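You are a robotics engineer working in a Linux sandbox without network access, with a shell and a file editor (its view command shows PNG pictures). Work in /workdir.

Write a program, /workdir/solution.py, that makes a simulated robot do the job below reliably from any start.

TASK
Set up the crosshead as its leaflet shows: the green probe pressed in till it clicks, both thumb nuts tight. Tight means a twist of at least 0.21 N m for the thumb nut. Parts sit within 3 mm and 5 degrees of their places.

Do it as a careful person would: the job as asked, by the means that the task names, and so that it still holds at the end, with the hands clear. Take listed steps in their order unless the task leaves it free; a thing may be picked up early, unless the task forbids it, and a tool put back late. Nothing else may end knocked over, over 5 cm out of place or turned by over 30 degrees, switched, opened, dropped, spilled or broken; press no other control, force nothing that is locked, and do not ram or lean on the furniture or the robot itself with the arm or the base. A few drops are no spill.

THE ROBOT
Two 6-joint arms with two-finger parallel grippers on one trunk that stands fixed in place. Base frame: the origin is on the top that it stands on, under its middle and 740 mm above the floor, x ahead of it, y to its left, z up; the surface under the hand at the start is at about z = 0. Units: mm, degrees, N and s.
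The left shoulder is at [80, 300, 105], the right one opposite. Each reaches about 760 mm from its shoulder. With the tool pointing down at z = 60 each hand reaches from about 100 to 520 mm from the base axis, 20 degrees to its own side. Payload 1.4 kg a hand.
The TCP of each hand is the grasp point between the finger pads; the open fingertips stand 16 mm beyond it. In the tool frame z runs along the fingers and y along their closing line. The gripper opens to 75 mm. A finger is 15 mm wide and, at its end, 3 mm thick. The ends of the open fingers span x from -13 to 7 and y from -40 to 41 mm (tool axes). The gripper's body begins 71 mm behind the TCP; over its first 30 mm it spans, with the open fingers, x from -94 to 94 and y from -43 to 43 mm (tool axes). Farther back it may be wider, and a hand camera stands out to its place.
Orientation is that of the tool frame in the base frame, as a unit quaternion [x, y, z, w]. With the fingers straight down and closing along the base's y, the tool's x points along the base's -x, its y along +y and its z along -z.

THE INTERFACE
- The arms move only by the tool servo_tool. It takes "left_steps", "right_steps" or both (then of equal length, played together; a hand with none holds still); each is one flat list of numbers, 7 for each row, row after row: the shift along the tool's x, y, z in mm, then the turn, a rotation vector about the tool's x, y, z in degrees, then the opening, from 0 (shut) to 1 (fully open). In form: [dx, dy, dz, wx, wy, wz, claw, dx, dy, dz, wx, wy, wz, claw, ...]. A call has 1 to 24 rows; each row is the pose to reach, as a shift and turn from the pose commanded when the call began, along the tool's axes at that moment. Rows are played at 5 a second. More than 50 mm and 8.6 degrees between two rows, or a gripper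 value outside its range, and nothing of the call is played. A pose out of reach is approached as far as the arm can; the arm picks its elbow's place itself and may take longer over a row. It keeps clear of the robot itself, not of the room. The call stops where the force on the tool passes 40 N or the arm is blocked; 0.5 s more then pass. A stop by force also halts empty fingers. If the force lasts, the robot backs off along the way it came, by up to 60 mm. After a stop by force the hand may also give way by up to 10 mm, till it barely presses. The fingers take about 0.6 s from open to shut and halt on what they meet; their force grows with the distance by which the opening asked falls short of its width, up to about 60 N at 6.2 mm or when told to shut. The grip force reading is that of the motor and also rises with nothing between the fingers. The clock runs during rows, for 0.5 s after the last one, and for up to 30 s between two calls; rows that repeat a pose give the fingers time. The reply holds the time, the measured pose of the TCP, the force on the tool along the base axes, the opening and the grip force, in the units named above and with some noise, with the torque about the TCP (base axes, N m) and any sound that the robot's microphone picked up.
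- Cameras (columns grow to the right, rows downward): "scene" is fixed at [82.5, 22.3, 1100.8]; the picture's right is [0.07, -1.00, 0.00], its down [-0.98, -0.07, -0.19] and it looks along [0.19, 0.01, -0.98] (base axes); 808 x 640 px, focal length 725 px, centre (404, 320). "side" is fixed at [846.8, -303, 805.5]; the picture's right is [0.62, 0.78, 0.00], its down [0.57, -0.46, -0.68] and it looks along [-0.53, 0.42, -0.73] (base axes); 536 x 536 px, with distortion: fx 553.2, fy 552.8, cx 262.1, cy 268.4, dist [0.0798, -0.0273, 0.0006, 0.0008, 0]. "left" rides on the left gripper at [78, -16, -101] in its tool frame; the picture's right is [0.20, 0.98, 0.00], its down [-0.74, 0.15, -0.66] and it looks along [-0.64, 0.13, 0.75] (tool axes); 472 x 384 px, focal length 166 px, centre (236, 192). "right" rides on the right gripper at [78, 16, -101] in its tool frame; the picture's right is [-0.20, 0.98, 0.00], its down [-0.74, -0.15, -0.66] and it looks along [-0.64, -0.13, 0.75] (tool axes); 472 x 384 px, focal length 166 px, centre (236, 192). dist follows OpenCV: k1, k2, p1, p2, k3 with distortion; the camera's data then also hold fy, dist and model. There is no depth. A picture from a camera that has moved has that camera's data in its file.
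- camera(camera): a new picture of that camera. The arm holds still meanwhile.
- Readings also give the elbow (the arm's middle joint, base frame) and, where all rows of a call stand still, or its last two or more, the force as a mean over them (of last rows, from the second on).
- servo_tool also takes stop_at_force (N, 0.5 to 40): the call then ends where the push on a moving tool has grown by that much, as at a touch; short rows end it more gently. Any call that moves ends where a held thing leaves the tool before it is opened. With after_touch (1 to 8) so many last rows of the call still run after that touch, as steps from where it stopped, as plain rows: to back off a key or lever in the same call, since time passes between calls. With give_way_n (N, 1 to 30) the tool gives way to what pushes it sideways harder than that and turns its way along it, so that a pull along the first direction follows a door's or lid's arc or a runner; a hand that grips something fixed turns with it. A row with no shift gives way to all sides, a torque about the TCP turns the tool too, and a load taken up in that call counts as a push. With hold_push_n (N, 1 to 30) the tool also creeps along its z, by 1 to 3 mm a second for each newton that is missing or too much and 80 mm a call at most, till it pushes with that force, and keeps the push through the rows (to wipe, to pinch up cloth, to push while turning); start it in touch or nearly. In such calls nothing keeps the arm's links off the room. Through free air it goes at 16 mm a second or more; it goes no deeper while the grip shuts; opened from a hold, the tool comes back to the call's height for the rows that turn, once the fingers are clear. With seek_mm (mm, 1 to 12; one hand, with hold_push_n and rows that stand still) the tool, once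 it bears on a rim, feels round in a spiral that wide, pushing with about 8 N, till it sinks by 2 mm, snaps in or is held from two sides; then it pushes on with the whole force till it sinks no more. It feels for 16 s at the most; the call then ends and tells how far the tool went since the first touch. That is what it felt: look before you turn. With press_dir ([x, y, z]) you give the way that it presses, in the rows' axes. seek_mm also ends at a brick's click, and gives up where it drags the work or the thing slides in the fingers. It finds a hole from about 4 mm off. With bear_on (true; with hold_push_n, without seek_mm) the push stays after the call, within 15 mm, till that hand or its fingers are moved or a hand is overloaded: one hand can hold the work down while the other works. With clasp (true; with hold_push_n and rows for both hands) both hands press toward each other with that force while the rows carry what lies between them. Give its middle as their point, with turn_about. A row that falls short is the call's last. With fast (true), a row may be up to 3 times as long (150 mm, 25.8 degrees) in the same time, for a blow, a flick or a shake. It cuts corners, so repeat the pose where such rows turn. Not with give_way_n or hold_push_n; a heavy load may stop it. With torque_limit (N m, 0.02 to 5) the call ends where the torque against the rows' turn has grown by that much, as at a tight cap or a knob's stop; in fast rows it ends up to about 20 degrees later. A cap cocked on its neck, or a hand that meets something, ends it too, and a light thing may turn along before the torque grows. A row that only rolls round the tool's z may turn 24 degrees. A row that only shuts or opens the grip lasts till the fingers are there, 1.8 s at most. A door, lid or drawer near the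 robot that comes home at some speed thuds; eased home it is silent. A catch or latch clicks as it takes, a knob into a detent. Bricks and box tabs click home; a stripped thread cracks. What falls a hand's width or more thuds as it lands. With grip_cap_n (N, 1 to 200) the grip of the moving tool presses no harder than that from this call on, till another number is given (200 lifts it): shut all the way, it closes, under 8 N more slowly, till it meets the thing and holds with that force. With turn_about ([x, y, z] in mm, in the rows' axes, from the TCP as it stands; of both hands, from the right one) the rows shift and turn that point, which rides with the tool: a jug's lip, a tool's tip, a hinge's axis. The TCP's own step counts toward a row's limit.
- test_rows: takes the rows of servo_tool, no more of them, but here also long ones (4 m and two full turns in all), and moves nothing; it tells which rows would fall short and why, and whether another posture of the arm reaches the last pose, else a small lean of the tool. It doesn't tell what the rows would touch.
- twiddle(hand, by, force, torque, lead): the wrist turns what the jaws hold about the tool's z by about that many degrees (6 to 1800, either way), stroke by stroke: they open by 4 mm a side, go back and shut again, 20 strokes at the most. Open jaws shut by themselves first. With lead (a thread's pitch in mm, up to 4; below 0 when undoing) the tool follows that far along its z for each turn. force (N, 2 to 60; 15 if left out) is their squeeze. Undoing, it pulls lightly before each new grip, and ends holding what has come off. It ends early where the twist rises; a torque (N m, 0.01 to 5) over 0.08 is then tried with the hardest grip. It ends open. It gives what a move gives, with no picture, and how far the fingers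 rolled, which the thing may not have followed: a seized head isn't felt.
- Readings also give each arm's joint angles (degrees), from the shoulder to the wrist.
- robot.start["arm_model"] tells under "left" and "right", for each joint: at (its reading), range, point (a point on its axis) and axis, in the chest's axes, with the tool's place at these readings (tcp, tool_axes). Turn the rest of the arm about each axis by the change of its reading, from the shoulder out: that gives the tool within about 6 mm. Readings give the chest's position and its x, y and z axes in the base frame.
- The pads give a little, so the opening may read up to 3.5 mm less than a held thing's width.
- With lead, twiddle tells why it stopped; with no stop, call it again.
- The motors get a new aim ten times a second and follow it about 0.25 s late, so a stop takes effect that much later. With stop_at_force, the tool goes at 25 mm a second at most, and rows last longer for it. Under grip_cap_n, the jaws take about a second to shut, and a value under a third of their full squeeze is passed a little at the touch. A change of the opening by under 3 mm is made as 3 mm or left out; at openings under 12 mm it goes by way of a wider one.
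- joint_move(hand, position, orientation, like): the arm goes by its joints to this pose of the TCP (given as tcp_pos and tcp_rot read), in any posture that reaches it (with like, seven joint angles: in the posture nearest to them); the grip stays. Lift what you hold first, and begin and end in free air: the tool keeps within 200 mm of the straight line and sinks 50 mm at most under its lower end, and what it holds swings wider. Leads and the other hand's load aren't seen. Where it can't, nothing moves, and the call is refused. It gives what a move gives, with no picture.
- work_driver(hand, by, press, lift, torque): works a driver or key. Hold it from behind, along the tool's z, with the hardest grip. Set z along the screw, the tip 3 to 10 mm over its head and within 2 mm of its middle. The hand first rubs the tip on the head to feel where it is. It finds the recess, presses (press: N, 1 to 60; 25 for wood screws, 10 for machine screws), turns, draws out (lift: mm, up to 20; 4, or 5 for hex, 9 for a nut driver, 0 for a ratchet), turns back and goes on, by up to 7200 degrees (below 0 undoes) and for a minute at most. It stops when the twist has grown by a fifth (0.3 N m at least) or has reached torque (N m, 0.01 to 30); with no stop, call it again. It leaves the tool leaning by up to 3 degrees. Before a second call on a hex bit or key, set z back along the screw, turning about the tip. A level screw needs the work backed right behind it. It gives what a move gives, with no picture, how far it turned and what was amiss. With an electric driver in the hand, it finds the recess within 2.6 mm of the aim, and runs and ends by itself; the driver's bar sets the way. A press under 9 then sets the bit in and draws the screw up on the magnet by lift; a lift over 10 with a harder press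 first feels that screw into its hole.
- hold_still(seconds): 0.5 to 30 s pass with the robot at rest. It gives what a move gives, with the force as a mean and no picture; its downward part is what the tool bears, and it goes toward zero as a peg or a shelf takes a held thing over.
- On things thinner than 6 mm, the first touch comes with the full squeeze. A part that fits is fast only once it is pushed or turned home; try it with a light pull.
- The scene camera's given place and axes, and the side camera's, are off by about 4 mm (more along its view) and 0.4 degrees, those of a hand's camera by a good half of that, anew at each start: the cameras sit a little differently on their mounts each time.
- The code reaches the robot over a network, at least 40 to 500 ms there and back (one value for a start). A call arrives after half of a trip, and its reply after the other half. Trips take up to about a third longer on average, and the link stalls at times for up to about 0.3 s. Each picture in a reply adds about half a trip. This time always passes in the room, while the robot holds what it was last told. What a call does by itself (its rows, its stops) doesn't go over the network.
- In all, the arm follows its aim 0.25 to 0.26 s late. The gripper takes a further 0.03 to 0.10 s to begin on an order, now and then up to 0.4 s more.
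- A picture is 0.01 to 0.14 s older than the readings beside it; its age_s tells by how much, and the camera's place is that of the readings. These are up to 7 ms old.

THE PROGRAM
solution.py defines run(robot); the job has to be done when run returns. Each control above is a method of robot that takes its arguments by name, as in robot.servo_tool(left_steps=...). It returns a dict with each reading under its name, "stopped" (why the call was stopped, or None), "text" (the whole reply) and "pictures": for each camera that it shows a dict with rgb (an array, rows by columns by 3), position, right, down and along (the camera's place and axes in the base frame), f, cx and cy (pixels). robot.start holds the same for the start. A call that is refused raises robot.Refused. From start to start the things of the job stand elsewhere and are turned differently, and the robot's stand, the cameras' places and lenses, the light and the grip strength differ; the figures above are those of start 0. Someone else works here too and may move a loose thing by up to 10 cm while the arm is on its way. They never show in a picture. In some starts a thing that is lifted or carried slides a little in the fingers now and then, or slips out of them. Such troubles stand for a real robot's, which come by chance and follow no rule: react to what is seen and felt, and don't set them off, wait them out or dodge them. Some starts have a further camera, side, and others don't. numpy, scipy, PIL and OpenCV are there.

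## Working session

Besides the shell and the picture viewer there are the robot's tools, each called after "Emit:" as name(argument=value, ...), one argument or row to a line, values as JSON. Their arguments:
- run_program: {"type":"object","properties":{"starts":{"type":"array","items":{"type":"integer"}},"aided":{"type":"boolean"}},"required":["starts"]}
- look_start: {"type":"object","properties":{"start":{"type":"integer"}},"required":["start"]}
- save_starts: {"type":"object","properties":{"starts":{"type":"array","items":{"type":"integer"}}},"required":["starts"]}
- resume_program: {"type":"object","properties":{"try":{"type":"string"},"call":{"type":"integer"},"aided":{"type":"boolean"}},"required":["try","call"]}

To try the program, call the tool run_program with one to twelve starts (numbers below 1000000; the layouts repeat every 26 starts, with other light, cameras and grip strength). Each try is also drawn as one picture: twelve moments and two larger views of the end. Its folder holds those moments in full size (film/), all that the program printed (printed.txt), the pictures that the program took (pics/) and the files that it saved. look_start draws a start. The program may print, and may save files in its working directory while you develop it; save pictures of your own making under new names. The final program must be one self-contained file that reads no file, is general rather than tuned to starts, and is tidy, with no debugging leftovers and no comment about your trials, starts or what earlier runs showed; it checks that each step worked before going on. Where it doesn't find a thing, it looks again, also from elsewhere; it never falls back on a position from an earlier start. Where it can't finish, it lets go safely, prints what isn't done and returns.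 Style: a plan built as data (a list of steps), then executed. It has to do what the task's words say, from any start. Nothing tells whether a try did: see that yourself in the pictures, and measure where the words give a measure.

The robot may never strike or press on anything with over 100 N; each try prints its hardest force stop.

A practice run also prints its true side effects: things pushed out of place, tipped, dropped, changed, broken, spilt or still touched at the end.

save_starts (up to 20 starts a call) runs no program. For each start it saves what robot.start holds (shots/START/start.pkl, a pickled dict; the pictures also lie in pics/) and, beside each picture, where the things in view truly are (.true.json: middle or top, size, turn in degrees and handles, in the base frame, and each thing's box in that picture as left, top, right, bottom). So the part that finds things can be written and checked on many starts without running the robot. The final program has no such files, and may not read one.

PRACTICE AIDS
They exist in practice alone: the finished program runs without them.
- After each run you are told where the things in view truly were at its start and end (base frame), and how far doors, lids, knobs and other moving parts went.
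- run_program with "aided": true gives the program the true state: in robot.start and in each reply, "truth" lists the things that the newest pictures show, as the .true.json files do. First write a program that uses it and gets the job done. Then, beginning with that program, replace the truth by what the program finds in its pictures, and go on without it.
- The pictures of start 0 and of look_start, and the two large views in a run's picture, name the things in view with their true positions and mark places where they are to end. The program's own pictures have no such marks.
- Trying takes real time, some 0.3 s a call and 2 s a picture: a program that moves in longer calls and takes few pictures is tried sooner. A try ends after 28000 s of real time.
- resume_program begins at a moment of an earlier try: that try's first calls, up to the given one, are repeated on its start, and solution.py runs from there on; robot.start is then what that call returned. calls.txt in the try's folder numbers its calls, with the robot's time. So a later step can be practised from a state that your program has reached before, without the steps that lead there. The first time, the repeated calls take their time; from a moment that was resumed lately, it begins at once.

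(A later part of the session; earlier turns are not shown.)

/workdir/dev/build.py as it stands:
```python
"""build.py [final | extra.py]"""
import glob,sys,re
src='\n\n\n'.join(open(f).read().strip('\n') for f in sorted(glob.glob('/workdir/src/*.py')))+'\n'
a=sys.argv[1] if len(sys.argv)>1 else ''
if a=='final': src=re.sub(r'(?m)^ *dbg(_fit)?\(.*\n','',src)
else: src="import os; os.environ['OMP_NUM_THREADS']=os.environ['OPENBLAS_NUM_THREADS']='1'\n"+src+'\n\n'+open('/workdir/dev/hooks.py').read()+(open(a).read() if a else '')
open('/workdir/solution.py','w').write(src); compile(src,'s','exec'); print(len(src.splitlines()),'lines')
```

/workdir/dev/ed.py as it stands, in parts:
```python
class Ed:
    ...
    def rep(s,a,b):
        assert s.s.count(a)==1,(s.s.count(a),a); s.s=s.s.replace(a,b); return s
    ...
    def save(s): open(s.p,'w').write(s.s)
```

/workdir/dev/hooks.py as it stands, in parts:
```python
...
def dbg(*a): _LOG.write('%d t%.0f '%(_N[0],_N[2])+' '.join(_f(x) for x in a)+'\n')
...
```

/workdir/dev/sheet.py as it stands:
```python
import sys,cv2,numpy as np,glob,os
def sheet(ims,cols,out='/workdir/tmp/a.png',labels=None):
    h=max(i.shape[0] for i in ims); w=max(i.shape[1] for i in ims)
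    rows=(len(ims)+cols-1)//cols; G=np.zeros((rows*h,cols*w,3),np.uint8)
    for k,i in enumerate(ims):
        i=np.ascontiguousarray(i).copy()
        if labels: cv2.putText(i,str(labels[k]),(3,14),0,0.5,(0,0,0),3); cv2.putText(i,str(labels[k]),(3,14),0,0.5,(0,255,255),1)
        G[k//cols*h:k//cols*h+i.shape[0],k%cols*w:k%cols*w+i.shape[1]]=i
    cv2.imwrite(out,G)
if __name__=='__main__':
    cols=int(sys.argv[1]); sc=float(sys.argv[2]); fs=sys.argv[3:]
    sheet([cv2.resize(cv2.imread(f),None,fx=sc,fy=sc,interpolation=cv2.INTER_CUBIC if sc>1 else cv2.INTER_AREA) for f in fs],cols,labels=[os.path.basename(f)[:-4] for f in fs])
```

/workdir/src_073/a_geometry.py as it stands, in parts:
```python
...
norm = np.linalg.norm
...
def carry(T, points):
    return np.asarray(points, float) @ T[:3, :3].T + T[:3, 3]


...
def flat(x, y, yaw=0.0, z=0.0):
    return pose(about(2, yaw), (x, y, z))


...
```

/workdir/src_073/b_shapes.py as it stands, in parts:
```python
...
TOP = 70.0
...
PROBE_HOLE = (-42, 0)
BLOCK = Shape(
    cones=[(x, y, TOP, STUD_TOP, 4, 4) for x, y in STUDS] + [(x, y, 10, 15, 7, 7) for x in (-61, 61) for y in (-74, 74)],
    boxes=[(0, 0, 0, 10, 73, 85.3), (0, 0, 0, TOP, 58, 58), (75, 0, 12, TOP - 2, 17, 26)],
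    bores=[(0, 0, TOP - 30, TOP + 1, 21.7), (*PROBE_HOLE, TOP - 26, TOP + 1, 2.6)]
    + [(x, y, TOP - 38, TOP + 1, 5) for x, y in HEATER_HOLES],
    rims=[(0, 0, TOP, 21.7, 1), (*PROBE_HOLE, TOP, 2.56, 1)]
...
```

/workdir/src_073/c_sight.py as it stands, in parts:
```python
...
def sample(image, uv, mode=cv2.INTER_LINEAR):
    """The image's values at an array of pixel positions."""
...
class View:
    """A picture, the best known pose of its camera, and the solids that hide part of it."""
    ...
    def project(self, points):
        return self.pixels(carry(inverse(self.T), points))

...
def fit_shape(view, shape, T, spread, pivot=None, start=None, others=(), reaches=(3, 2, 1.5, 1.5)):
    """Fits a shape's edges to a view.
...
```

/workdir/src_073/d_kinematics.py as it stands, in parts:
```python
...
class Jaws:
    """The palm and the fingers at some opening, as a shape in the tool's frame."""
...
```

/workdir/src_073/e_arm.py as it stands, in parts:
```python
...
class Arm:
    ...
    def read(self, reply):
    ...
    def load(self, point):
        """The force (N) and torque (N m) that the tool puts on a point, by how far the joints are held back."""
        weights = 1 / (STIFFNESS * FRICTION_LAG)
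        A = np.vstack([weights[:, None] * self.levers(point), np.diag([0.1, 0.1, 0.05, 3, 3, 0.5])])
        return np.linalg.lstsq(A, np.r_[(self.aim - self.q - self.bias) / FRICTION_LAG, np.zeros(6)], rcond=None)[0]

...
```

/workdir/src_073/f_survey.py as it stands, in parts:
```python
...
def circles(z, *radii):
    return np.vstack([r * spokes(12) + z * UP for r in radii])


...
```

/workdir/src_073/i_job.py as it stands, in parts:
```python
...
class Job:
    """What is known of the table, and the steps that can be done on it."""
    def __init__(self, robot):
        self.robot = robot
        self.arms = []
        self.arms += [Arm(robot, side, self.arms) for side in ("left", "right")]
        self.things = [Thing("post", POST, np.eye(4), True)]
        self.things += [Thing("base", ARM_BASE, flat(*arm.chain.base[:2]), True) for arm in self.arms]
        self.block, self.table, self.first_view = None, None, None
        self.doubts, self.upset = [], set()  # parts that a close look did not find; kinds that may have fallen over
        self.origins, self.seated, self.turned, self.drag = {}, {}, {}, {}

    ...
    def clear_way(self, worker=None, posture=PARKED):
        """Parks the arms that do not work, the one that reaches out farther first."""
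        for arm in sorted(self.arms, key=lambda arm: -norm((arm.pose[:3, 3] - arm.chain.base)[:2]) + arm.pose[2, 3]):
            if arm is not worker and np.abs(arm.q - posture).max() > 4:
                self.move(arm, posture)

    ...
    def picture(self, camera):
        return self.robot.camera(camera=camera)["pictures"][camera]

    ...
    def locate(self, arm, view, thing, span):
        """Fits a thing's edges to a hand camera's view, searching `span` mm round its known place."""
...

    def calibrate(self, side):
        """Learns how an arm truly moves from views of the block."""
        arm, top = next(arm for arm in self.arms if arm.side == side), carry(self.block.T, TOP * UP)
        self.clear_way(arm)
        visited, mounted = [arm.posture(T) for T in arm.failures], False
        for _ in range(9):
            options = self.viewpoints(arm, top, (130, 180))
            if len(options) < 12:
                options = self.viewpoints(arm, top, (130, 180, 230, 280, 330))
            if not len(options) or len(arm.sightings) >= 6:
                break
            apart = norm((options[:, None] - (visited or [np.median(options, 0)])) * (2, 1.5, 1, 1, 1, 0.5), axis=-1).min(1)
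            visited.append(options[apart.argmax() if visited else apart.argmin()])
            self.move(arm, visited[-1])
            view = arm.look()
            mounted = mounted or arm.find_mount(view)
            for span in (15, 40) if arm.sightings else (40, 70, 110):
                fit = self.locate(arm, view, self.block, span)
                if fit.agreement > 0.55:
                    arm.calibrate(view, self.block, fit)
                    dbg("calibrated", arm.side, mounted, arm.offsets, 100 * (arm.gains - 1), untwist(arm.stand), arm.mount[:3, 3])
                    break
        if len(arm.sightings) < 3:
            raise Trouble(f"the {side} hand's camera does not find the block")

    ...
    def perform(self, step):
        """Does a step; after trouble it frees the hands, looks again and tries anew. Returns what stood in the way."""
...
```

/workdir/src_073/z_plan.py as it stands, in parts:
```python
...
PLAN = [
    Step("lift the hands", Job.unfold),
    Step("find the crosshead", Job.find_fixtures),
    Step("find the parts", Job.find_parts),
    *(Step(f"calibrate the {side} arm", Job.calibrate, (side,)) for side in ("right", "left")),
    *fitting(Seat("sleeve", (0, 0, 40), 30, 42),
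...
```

View /workdir/tmp/a.png

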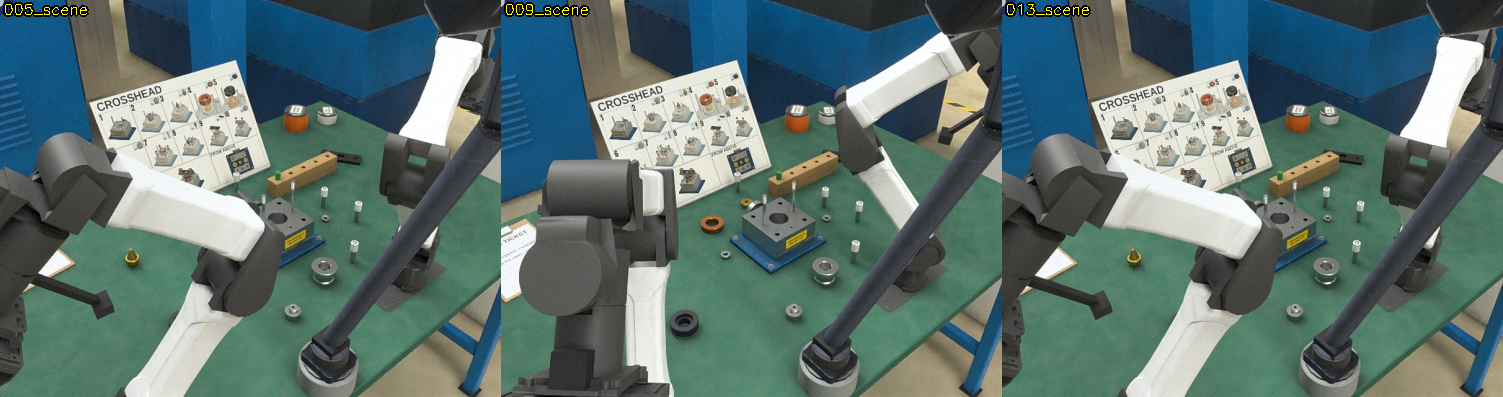

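```bash
cd /workdir; cat > dev/t101.py <<'EOF'
import os; os.environ['OMP_NUM_THREADS']=os.environ['OPENBLAS_NUM_THREADS']='1'
exec(open('/workdir/dev/lib.py').read())
from PIL import Image
def likeness(view,T):
    fit=fit_shape(view,BLOCK,T,np.array([2,2,2,.5,.5,1]))
    grey=sample(view.tones[...,0],view.project(carry(fit.T,np.vstack([(*PROBE_HOLE,TOP),circles(TOP,7)+(*PROBE_HOLE,0)]))))
    return fit.agreement,1-grey[0]/np.median(grey[1:])
for r in sorted(glob.glob('runs/*/pics')):
    r=r[:-5]
    if not os.path.exists(r+'/fits.pkl'): continue
    F=[f for f in pickle.load(open(r+'/fits.pkl','rb')) if f['tag']=='locate block' and f['agree']>.55][:12]
    J=[(json.load(open(j)),j) for j in glob.glob(r+'/pics/*.json') if ('left' in j or 'right' in j) and 'true' not in j]
    out=[]
    for f in F:
        m=[(d,j) for d,j in J if norm(np.array(d['position'])-f['given'])<.01]
        if not m: continue
        d,j=m[0]; d['rgb']=np.array(Image.open(j[:-4]+'png').convert('RGB'))
        v=View(d,f['cam'],[(Jaws(f['width']),f['tool'])])
        out.append([likeness(v,f['T']@flat(0,0,y)) for y in (0,90,180,270)])
    if out:
        o=np.array(out)
        print(r,len(o),'A',o[:6,:,0].mean(0),'D',o[:6,:,1].mean(0),'| A',o[6:,:,0].mean(0),'D',o[6:,:,1].mean(0),'| singles',''.join(str(k) for k in (o[...,0]+.2*o[...,1]).argmax(1)))
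EOF
time python dev/t101.py
```

```text
runs/070_start110 12 A [0.92 0.76 0.86 0.75] D [0.65 0.18 0.   0.31] | A [0.94 0.77 0.88 0.73] D [0.6  0.26 0.01 0.31] | singles 000000000000
runs/070_start123 12 A [0.94 0.71 0.88 0.75] D [ 0.52  0.45 -0.    0.29] | A [0.92 0.77 0.88 0.75] D [0.8  0.25 0.   0.33] | singles 000000000000
runs/070_start175 12 A [0.94 0.71 0.88 0.76] D [ 0.52  0.4  -0.    0.28] | A [0.85 0.69 0.8  0.68] D [ 0.63  0.21 -0.    0.26] | singles 000000000000
runs/070_start188 12 A [0.82 0.65 0.77 0.64] D [ 0.4   0.2  -0.01  0.29] | A [0.93 0.76 0.87 0.71] D [0.42 0.22 0.   0.24] | singles 000000000000
runs/070_start19 12 A [0.91 0.68 0.86 0.72] D [ 0.53  0.53 -0.    0.36] | A [0.86 0.72 0.8  0.71] D [0.76 0.24 0.   0.33] | singles 000000000000
runs/070_start214 12 A [0.93 0.78 0.89 0.76] D [0.63 0.25 0.   0.37] | A [0.94 0.77 0.87 0.73] D [ 0.5   0.24 -0.01  0.22] | singles 000000000000
runs/070_start240 12 A [0.93 0.76 0.89 0.74] D [ 0.61  0.21 -0.    0.33] | A [0.78 0.6  0.71 0.57] D [0.22 0.11 0.02 0.18] | singles 000000000000
runs/070_start253 12 A [0.95 0.72 0.89 0.76] D [ 0.67  0.46 -0.    0.34] | A [0.89 0.75 0.85 0.74] D [ 0.7   0.26 -0.01  0.29] | singles 000000000000
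runs/070_start279 12 A [0.94 0.76 0.89 0.8 ] D [ 0.76  0.5  -0.01  0.31] | A [0.83 0.69 0.78 0.69] D [ 0.7   0.28 -0.    0.36] | singles 000000000000
runs/070_start45 12 A [0.94 0.74 0.89 0.78] D [ 0.69  0.48 -0.01  0.34] | A [0.78 0.62 0.73 0.61] D [ 0.57  0.21 -0.    0.29] | singles 000000000000
runs/070_start71 12 A [0.95 0.72 0.89 0.76] D [ 0.66  0.49 -0.01  0.43] | A [0.92 0.78 0.88 0.75] D [0.73 0.29 0.   0.37] | singles 000000000000
runs/070_start97 12 A [0.84 0.63 0.78 0.67] D [ 0.49  0.48 -0.    0.29] | A [0.8  0.66 0.75 0.65] D [ 0.61  0.19 -0.01  0.29] | singles 000000000000
runs/071_start149 12 A [0.96 0.73 0.9  0.77] D [ 0.64  0.48 -0.    0.35] | A [0.92 0.76 0.87 0.77] D [ 0.87  0.31 -0.    0.33] | singles 000000000000
runs/071_start201 12 A [0.96 0.74 0.91 0.78] D [ 0.58  0.42 -0.    0.37] | A [0.94 0.79 0.9  0.77] D [ 0.78  0.34 -0.    0.35] | singles 000000000000
runs/071_start227 12 A [0.92 0.69 0.87 0.73] D [ 0.55  0.51 -0.    0.38] | A [0.93 0.77 0.88 0.76] D [ 0.78  0.26 -0.    0.34] | singles 000000000000
runs/071_start240 12 A [0.92 0.76 0.89 0.74] D [ 0.6   0.19 -0.    0.26] | A [0.77 0.6  0.72 0.56] D [ 0.19  0.1  -0.01  0.16] | singles 000000000000
runs/071_start253 12 A [0.94 0.7  0.88 0.74] D [ 0.7   0.49 -0.    0.34] | A [0.9  0.76 0.87 0.73] D [ 0.69  0.28 -0.01  0.29] | singles 000000000000
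runs/071_start279 12 A [0.94 0.76 0.89 0.8 ] D [ 0.78  0.51 -0.01  0.34] | A [0.84 0.72 0.78 0.72] D [0.71 0.2  0.   0.33] | singles 000000000000
runs/071_start45 12 A [0.95 0.74 0.9  0.79] D [ 0.69  0.52 -0.01  0.41] | A [0.76 0.62 0.72 0.62] D [ 0.58  0.21 -0.    0.28] | singles 000000000000
runs/071_start97 12 A [0.86 0.64 0.81 0.68] D [ 0.48  0.45 -0.01  0.28] | A [0.8  0.64 0.75 0.64] D [ 0.63  0.2  -0.01  0.24] | singles 000000000000
runs/072_start123 12 A [0.94 0.73 0.89 0.76] D [0.56 0.48 0.   0.3 ] | A [0.92 0.76 0.88 0.75] D [ 0.87  0.21 -0.    0.37] | singles 000000000000
runs/072_start149 12 A [0.97 0.73 0.91 0.77] D [ 0.67  0.47 -0.01  0.3 ] | A [0.93 0.77 0.89 0.78] D [0.89 0.37 0.   0.39] | singles 000000000000
runs/072_start175 12 A [0.94 0.71 0.88 0.75] D [ 0.52  0.39 -0.01  0.28] | A [0.87 0.71 0.83 0.7 ] D [0.63 0.19 0.   0.33] | singles 000000000000
runs/072_start253 12 A [0.94 0.7  0.88 0.75] D [ 0.66  0.45 -0.01  0.41] | A [0.9  0.74 0.85 0.74] D [ 0.67  0.18 -0.01  0.3 ] | singles 000000000000
runs/074_start290 12 A [0.74 0.85 0.75 0.9 ] D [ 0.31 -0.    0.31  0.57] | A [0.78 0.88 0.75 0.94] D [ 0.18 -0.    0.26  0.82] | singles 333333333333
real	0m28.629s
user	0m27.775s
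sys	0m0.270s
```

```bash
cd /workdir; cat dev/ed.py; python - <<'EOF'
p='/workdir/src/i_job.py'; s=open(p).read()
s=s.replace('''        self.block, self.table, self.first_view = None, None, None
''','''        self.block, self.table, self.first_view = None, None, None
        self.votes = np.zeros(4)  # how well each quarter turn of the block has fitted the close views
''')
s=s.replace('''    def calibrate(self, side):
''','''    def weigh_turns(self, view, T):
        """Sets the nearly square block to the quarter turn whose edges and probe hole fit the close views best."""
        turns, spots = [flat(0, 0, 90 * k) for k in range(4)], circles(TOP, 0, 7) + (*PROBE_HOLE, 0)
        for k, turn in enumerate(turns):
            fit = fit_shape(view, BLOCK, T @ turn, np.array([2, 2, 2, 0.5, 0.5, 1]))
            grey = sample(view.tones[..., 0], view.project(carry(fit.T, spots))) + 1
            self.votes[k] += fit.agreement + 0.2 * np.clip(1 - grey[0] / np.median(grey[-8:]), 0, 1)
        best = self.votes.argmax()
        dbg("votes", self.votes)
        self.block.T, self.votes = self.block.T @ turns[best], np.roll(self.votes, -best)
        for sighting in (s for arm in self.arms for s in arm.sightings):
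            sighting.seen = sighting.seen @ turns[best]
        return best > 0

    def calibrate(self, side):
''')
s=s.replace('''                fit = self.locate(arm, view, self.block, span)
                if fit.agreement > 0.55:
                    arm.calibrate(view, self.block, fit)
''','''                fit = self.locate(arm, view, self.block, span)
                if fit.agreement > 0.55 and self.weigh_turns(view, fit.T):
                    fit = self.locate(arm, view, self.block, span)
                if fit.agreement > 0.55:
                    arm.calibrate(view, self.block, fit)
''')
open(p,'w').write(s)
EOF
grep -n -A8 "^def circles" src/*.py; grep -n -A6 "^def spokes" src/*.py;  grep -n -A6 "^def level" src/*.py
```

```text
class Ed:
    def __init__(s,n):
        import glob; s.p=glob.glob('/workdir/src/%s*.py'%n)[0]; s.s=open(s.p).read()
    def rep(s,a,b):
        assert s.s.count(a)==1,(s.s.count(a),a); s.s=s.s.replace(a,b); return s
    def cut(s,a,b,new=''):
        """replace from a up to (not including) b"""
        i=s.s.index(a); j=s.s.index(b,i+1) if b else len(s.s); old=s.s[i:j]; s.s=s.s[:i]+new+s.s[j:]; return old
    def save(s): open(s.p,'w').write(s.s)
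src/f_survey.py:40:def circles(z, *radii):
src/f_survey.py-41-    return np.vstack([r * spokes(12) + z * UP for r in radii])
src/f_survey.py-42-
src/f_survey.py-43-
src/f_survey.py-44-def border(z, a, b):
src/f_survey.py-45-    return np.vstack([lattice((-a, a), np.linspace(-b, b, 5), [z]), lattice(np.linspace(-a, a, 5), (-b, b), [z])])
src/f_survey.py-46-
src/f_survey.py-47-
src/f_survey.py-48-@dataclass
src/a_geometry.py:119:def spokes(count):
src/a_geometry.py-120-    a = np.arange(count) * 2 * np.pi / count
src/a_geometry.py-121-    return np.stack([np.cos(a), np.sin(a), 0 * a], 1)
src/a_geometry.py-122-
src/a_geometry.py-123-
src/a_geometry.py-124-def lattice(xs, ys, zs):
src/a_geometry.py-125-    return np.array(list(itertools.product(xs, ys, zs)), float)
src/a_geometry.py:97:def level(T):
src/a_geometry.py-98-    """T stood plumb about its origin."""
src/a_geometry.py-99-    return pose(aligning(T[:3, 2], -UP if upside_down(T) else UP) @ T[:3, :3], T[:3, 3])
src/a_geometry.py-100-
src/a_geometry.py-101-
src/a_geometry.py-102-def wrap(degrees):
src/a_geometry.py-103-    return (degrees + 180) % 360 - 180
```

```bash
cd /workdir; python - <<'EOF'
import sys; sys.path.insert(0,'dev')
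from ed import Ed
Ed('i').rep('''            grey = sample(view.tones[..., 0], view.project(carry(fit.T, spots))) + 1
            self.votes[k] += fit.agreement + 0.2 * np.clip(1 - grey[0] / np.median(grey[-8:]), 0, 1)
''','''            hole, face = np.median(sample(view.tones[..., 0], view.project(carry(fit.T, spots))).reshape(2, -1), 1)
            self.votes[k] += fit.agreement + 0.2 * np.clip(1 - hole / max(face, 1), 0, 1)
''').save()
EOF
cat > dev/e17.py <<'EOF'
def devrun(robot):
    job=Job(robot)
    for k in range(6): dbg('RESULT',k,job.perform(PLAN[k]))
    job.clear_way(); job.picture('scene')
EOF
python dev/build.py dev/e17.py
```

```text
2421 lines
```

Emit:
run_program(
  starts=[290],
)

```text
start 290: the program ran to its end; ended at 171 s after 87 calls; force stops 0; side effects: none; picture: runs/075_start290/film.png
truly, at the start (base frame, mm): flow sleeve middle [173.0, -169.0, 20.0], turned 45.0 degrees; brass guider middle [466.0, 116.0, 22.0], turned -100.0 degrees; melt ring middle [464.0, -92.0, 8.0], turned 154.0 degrees; die carrier middle [248.0, 129.0, 11.0], turned -57.0 degrees; nosed die middle [139.0, -50.0, 13.0], turned 78.0 degrees; clamp plate middle [488.0, -562.0, 5.0], turned -147.0 degrees; thrust collar middle [361.0, -53.0, 5.0], turned 89.0 degrees; thrust collar middle [313.0, -321.0, 5.0], turned -44.0 degrees; cartridge heater middle [170.0, -255.0, 29.0], turned -1.0 degrees; cartridge heater middle [353.0, -353.0, 29.0], turned 2.0 degrees; cartridge heater middle [542.0, -228.0, 29.0], turned -32.0 degrees; cartridge heater middle [261.0, -372.0, 29.0], turned 33.0 degrees; thumb nut middle [480.0, -208.0, 7.0], turned 173.0 degrees; thumb nut middle [524.0, -364.0, 7.0], turned 151.0 degrees; heat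 probe middle [470.0, -305.0, 45.0], turned -90.0 degrees; tooling clipboard middle [650.0, 305.0, 6.0], turned -83.0 degrees
truly, at the end (base frame, mm): flow sleeve middle [325.0, -175.0, 60.0], turned 165.0 degrees; brass guider middle [466.0, 116.0, 22.0], turned -100.0 degrees; melt ring middle [464.0, -92.0, 8.0], turned 154.0 degrees; die carrier middle [248.0, 129.0, 11.0], turned -57.0 degrees; nosed die middle [139.0, -50.0, 13.0], turned 78.0 degrees; clamp plate middle [488.0, -562.0, 5.0], turned -147.0 degrees; thrust collar middle [361.0, -53.0, 5.0], turned 89.0 degrees; thrust collar middle [313.0, -321.0, 5.0], turned -44.0 degrees; cartridge heater middle [170.0, -255.0, 29.0], turned -1.0 degrees; cartridge heater middle [353.0, -353.0, 29.0], turned 2.0 degrees; cartridge heater middle [542.0, -228.0, 29.0], turned -32.0 degrees; cartridge heater middle [261.0, -372.0, 29.0], turned 33.0 degrees; thumb nut middle [480.0, -208.0, 7.0], turned 173.0 degrees; thumb nut middle [524.0, -364.0, 7.0], turned 151.0 degrees; heat probe middle [470.0, -305.0, 45.0], turned -90.0 degrees
```

```bash
cd /workdir; grep -E "votes|TROUBLE|RESULT|Traceback|locate block|verified| block \[" runs/075_start290/log.txt | cut -c1-160
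```

```text
2 t11 RESULT 0 None
3 t11 block [0.46 0.49 0.45 0.44] [1.00 1.00 0.45 0.00]
6 t19 block [0.71 0.75 0.72 0.70] [1.00 0.90 0.22 0.04]
6 t19 RESULT 1 None
16 t50 RESULT 2 None
19 t59 #1 locate block agree 0.79 n 219
19 t59 votes [0.87 0.91 0.94 1.08]
19 t59 #2 locate block agree 0.96 n 227
21 t63 #3 locate block agree 0.91 n 244
21 t63 votes [2.07 1.65 1.78 1.78]
23 t67 #4 locate block agree 0.91 n 263
23 t67 votes [3.02 2.37 2.6  2.5 ]
25 t69 #5 locate block agree 0.89 n 264
25 t69 votes [4.01 3.15 3.44 3.28]
27 t74 #6 locate block agree 0.90 n 151
27 t74 votes [5.09 4.07 4.29 4.14]
29 t79 #7 locate block agree 0.91 n 256
29 t79 votes [6.12 4.88 5.15 4.87]
29 t79 RESULT 3 None
34 t94 #8 locate block agree 0.93 n 240
34 t94 votes [7.22 5.66 6.05 5.55]
36 t98 #9 locate block agree 0.99 n 174
36 t98 votes [8.38 6.6  6.92 6.4 ]
38 t102 #10 locate block agree 0.97 n 250
38 t102 votes [9.47 7.45 7.85 7.24]
40 t106 #11 locate block agree 0.95 n 246
40 t106 votes [10.52  8.14  8.76  7.97]
42 t110 #12 locate block agree 0.99 n 189
42 t110 votes [11.69  9.14  9.7   8.87]
44 t113 #13 locate block agree 0.85 n 237
44 t113 votes [12.68  9.78 10.52  9.48]
44 t113 RESULT 4 None
70 t146 #17 locate block agree 0.91 n 147
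70 t146 #18 locate block agree 0.92 n 144
72 t148 #20 locate block agree 0.90 n 147
80 t158 #21 locate block agree 0.86 n 135
84 t163 #22 locate block agree 0.93 n 195
84 t163 verified sleeve 0.52 64 -0.52 [0.52 0.32 0.23 0.12 0.10 0.13 0.10 0.11 0.14 0.11 0.14]
84 t163 RESULT 5 None
```

```bash
cd /workdir; python dev/build.py final; python dev/lint.py; cp solution.py final_076.py; rm -rf src_076; cp -r src src_076; diff final_073.py solution.py; df -h /workdir | tail -1
```

```text
2309 lines
unused arg edges eye
long []
dbg 0
1541a1542
>         self.votes = np.zeros(4)  # how well each quarter turn of the block has fitted the close views
1740a1742,1754
>     def weigh_turns(self, view, T):
>         """Sets the nearly square block to the quarter turn whose edges and probe hole fit the close views best."""
>         turns, spots = [flat(0, 0, 90 * k) for k in range(4)], circles(TOP, 0, 7) + (*PROBE_HOLE, 0)
>         for k, turn in enumerate(turns):
>             fit = fit_shape(view, BLOCK, T @ turn, np.array([2, 2, 2, 0.5, 0.5, 1]))
>             hole, face = np.median(sample(view.tones[..., 0], view.project(carry(fit.T, spots))).reshape(2, -1), 1)
>             self.votes[k] += fit.agreement + 0.2 * np.clip(1 - hole / max(face, 1), 0, 1)
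>         best = self.votes.argmax()
>         self.block.T, self.votes = self.block.T @ turns[best], np.roll(self.votes, -best)
>         for sighting in (s for arm in self.arms for s in arm.sightings):
>             sighting.seen = sighting.seen @ turns[best]
>         return best > 0
> 
1758a1773,1774
>                 if fit.agreement > 0.55 and self.weigh_turns(view, fit.T):
>                     fit = self.locate(arm, view, self.block, span)
/dev/vda        252G  4.2G   77G   6% /
```

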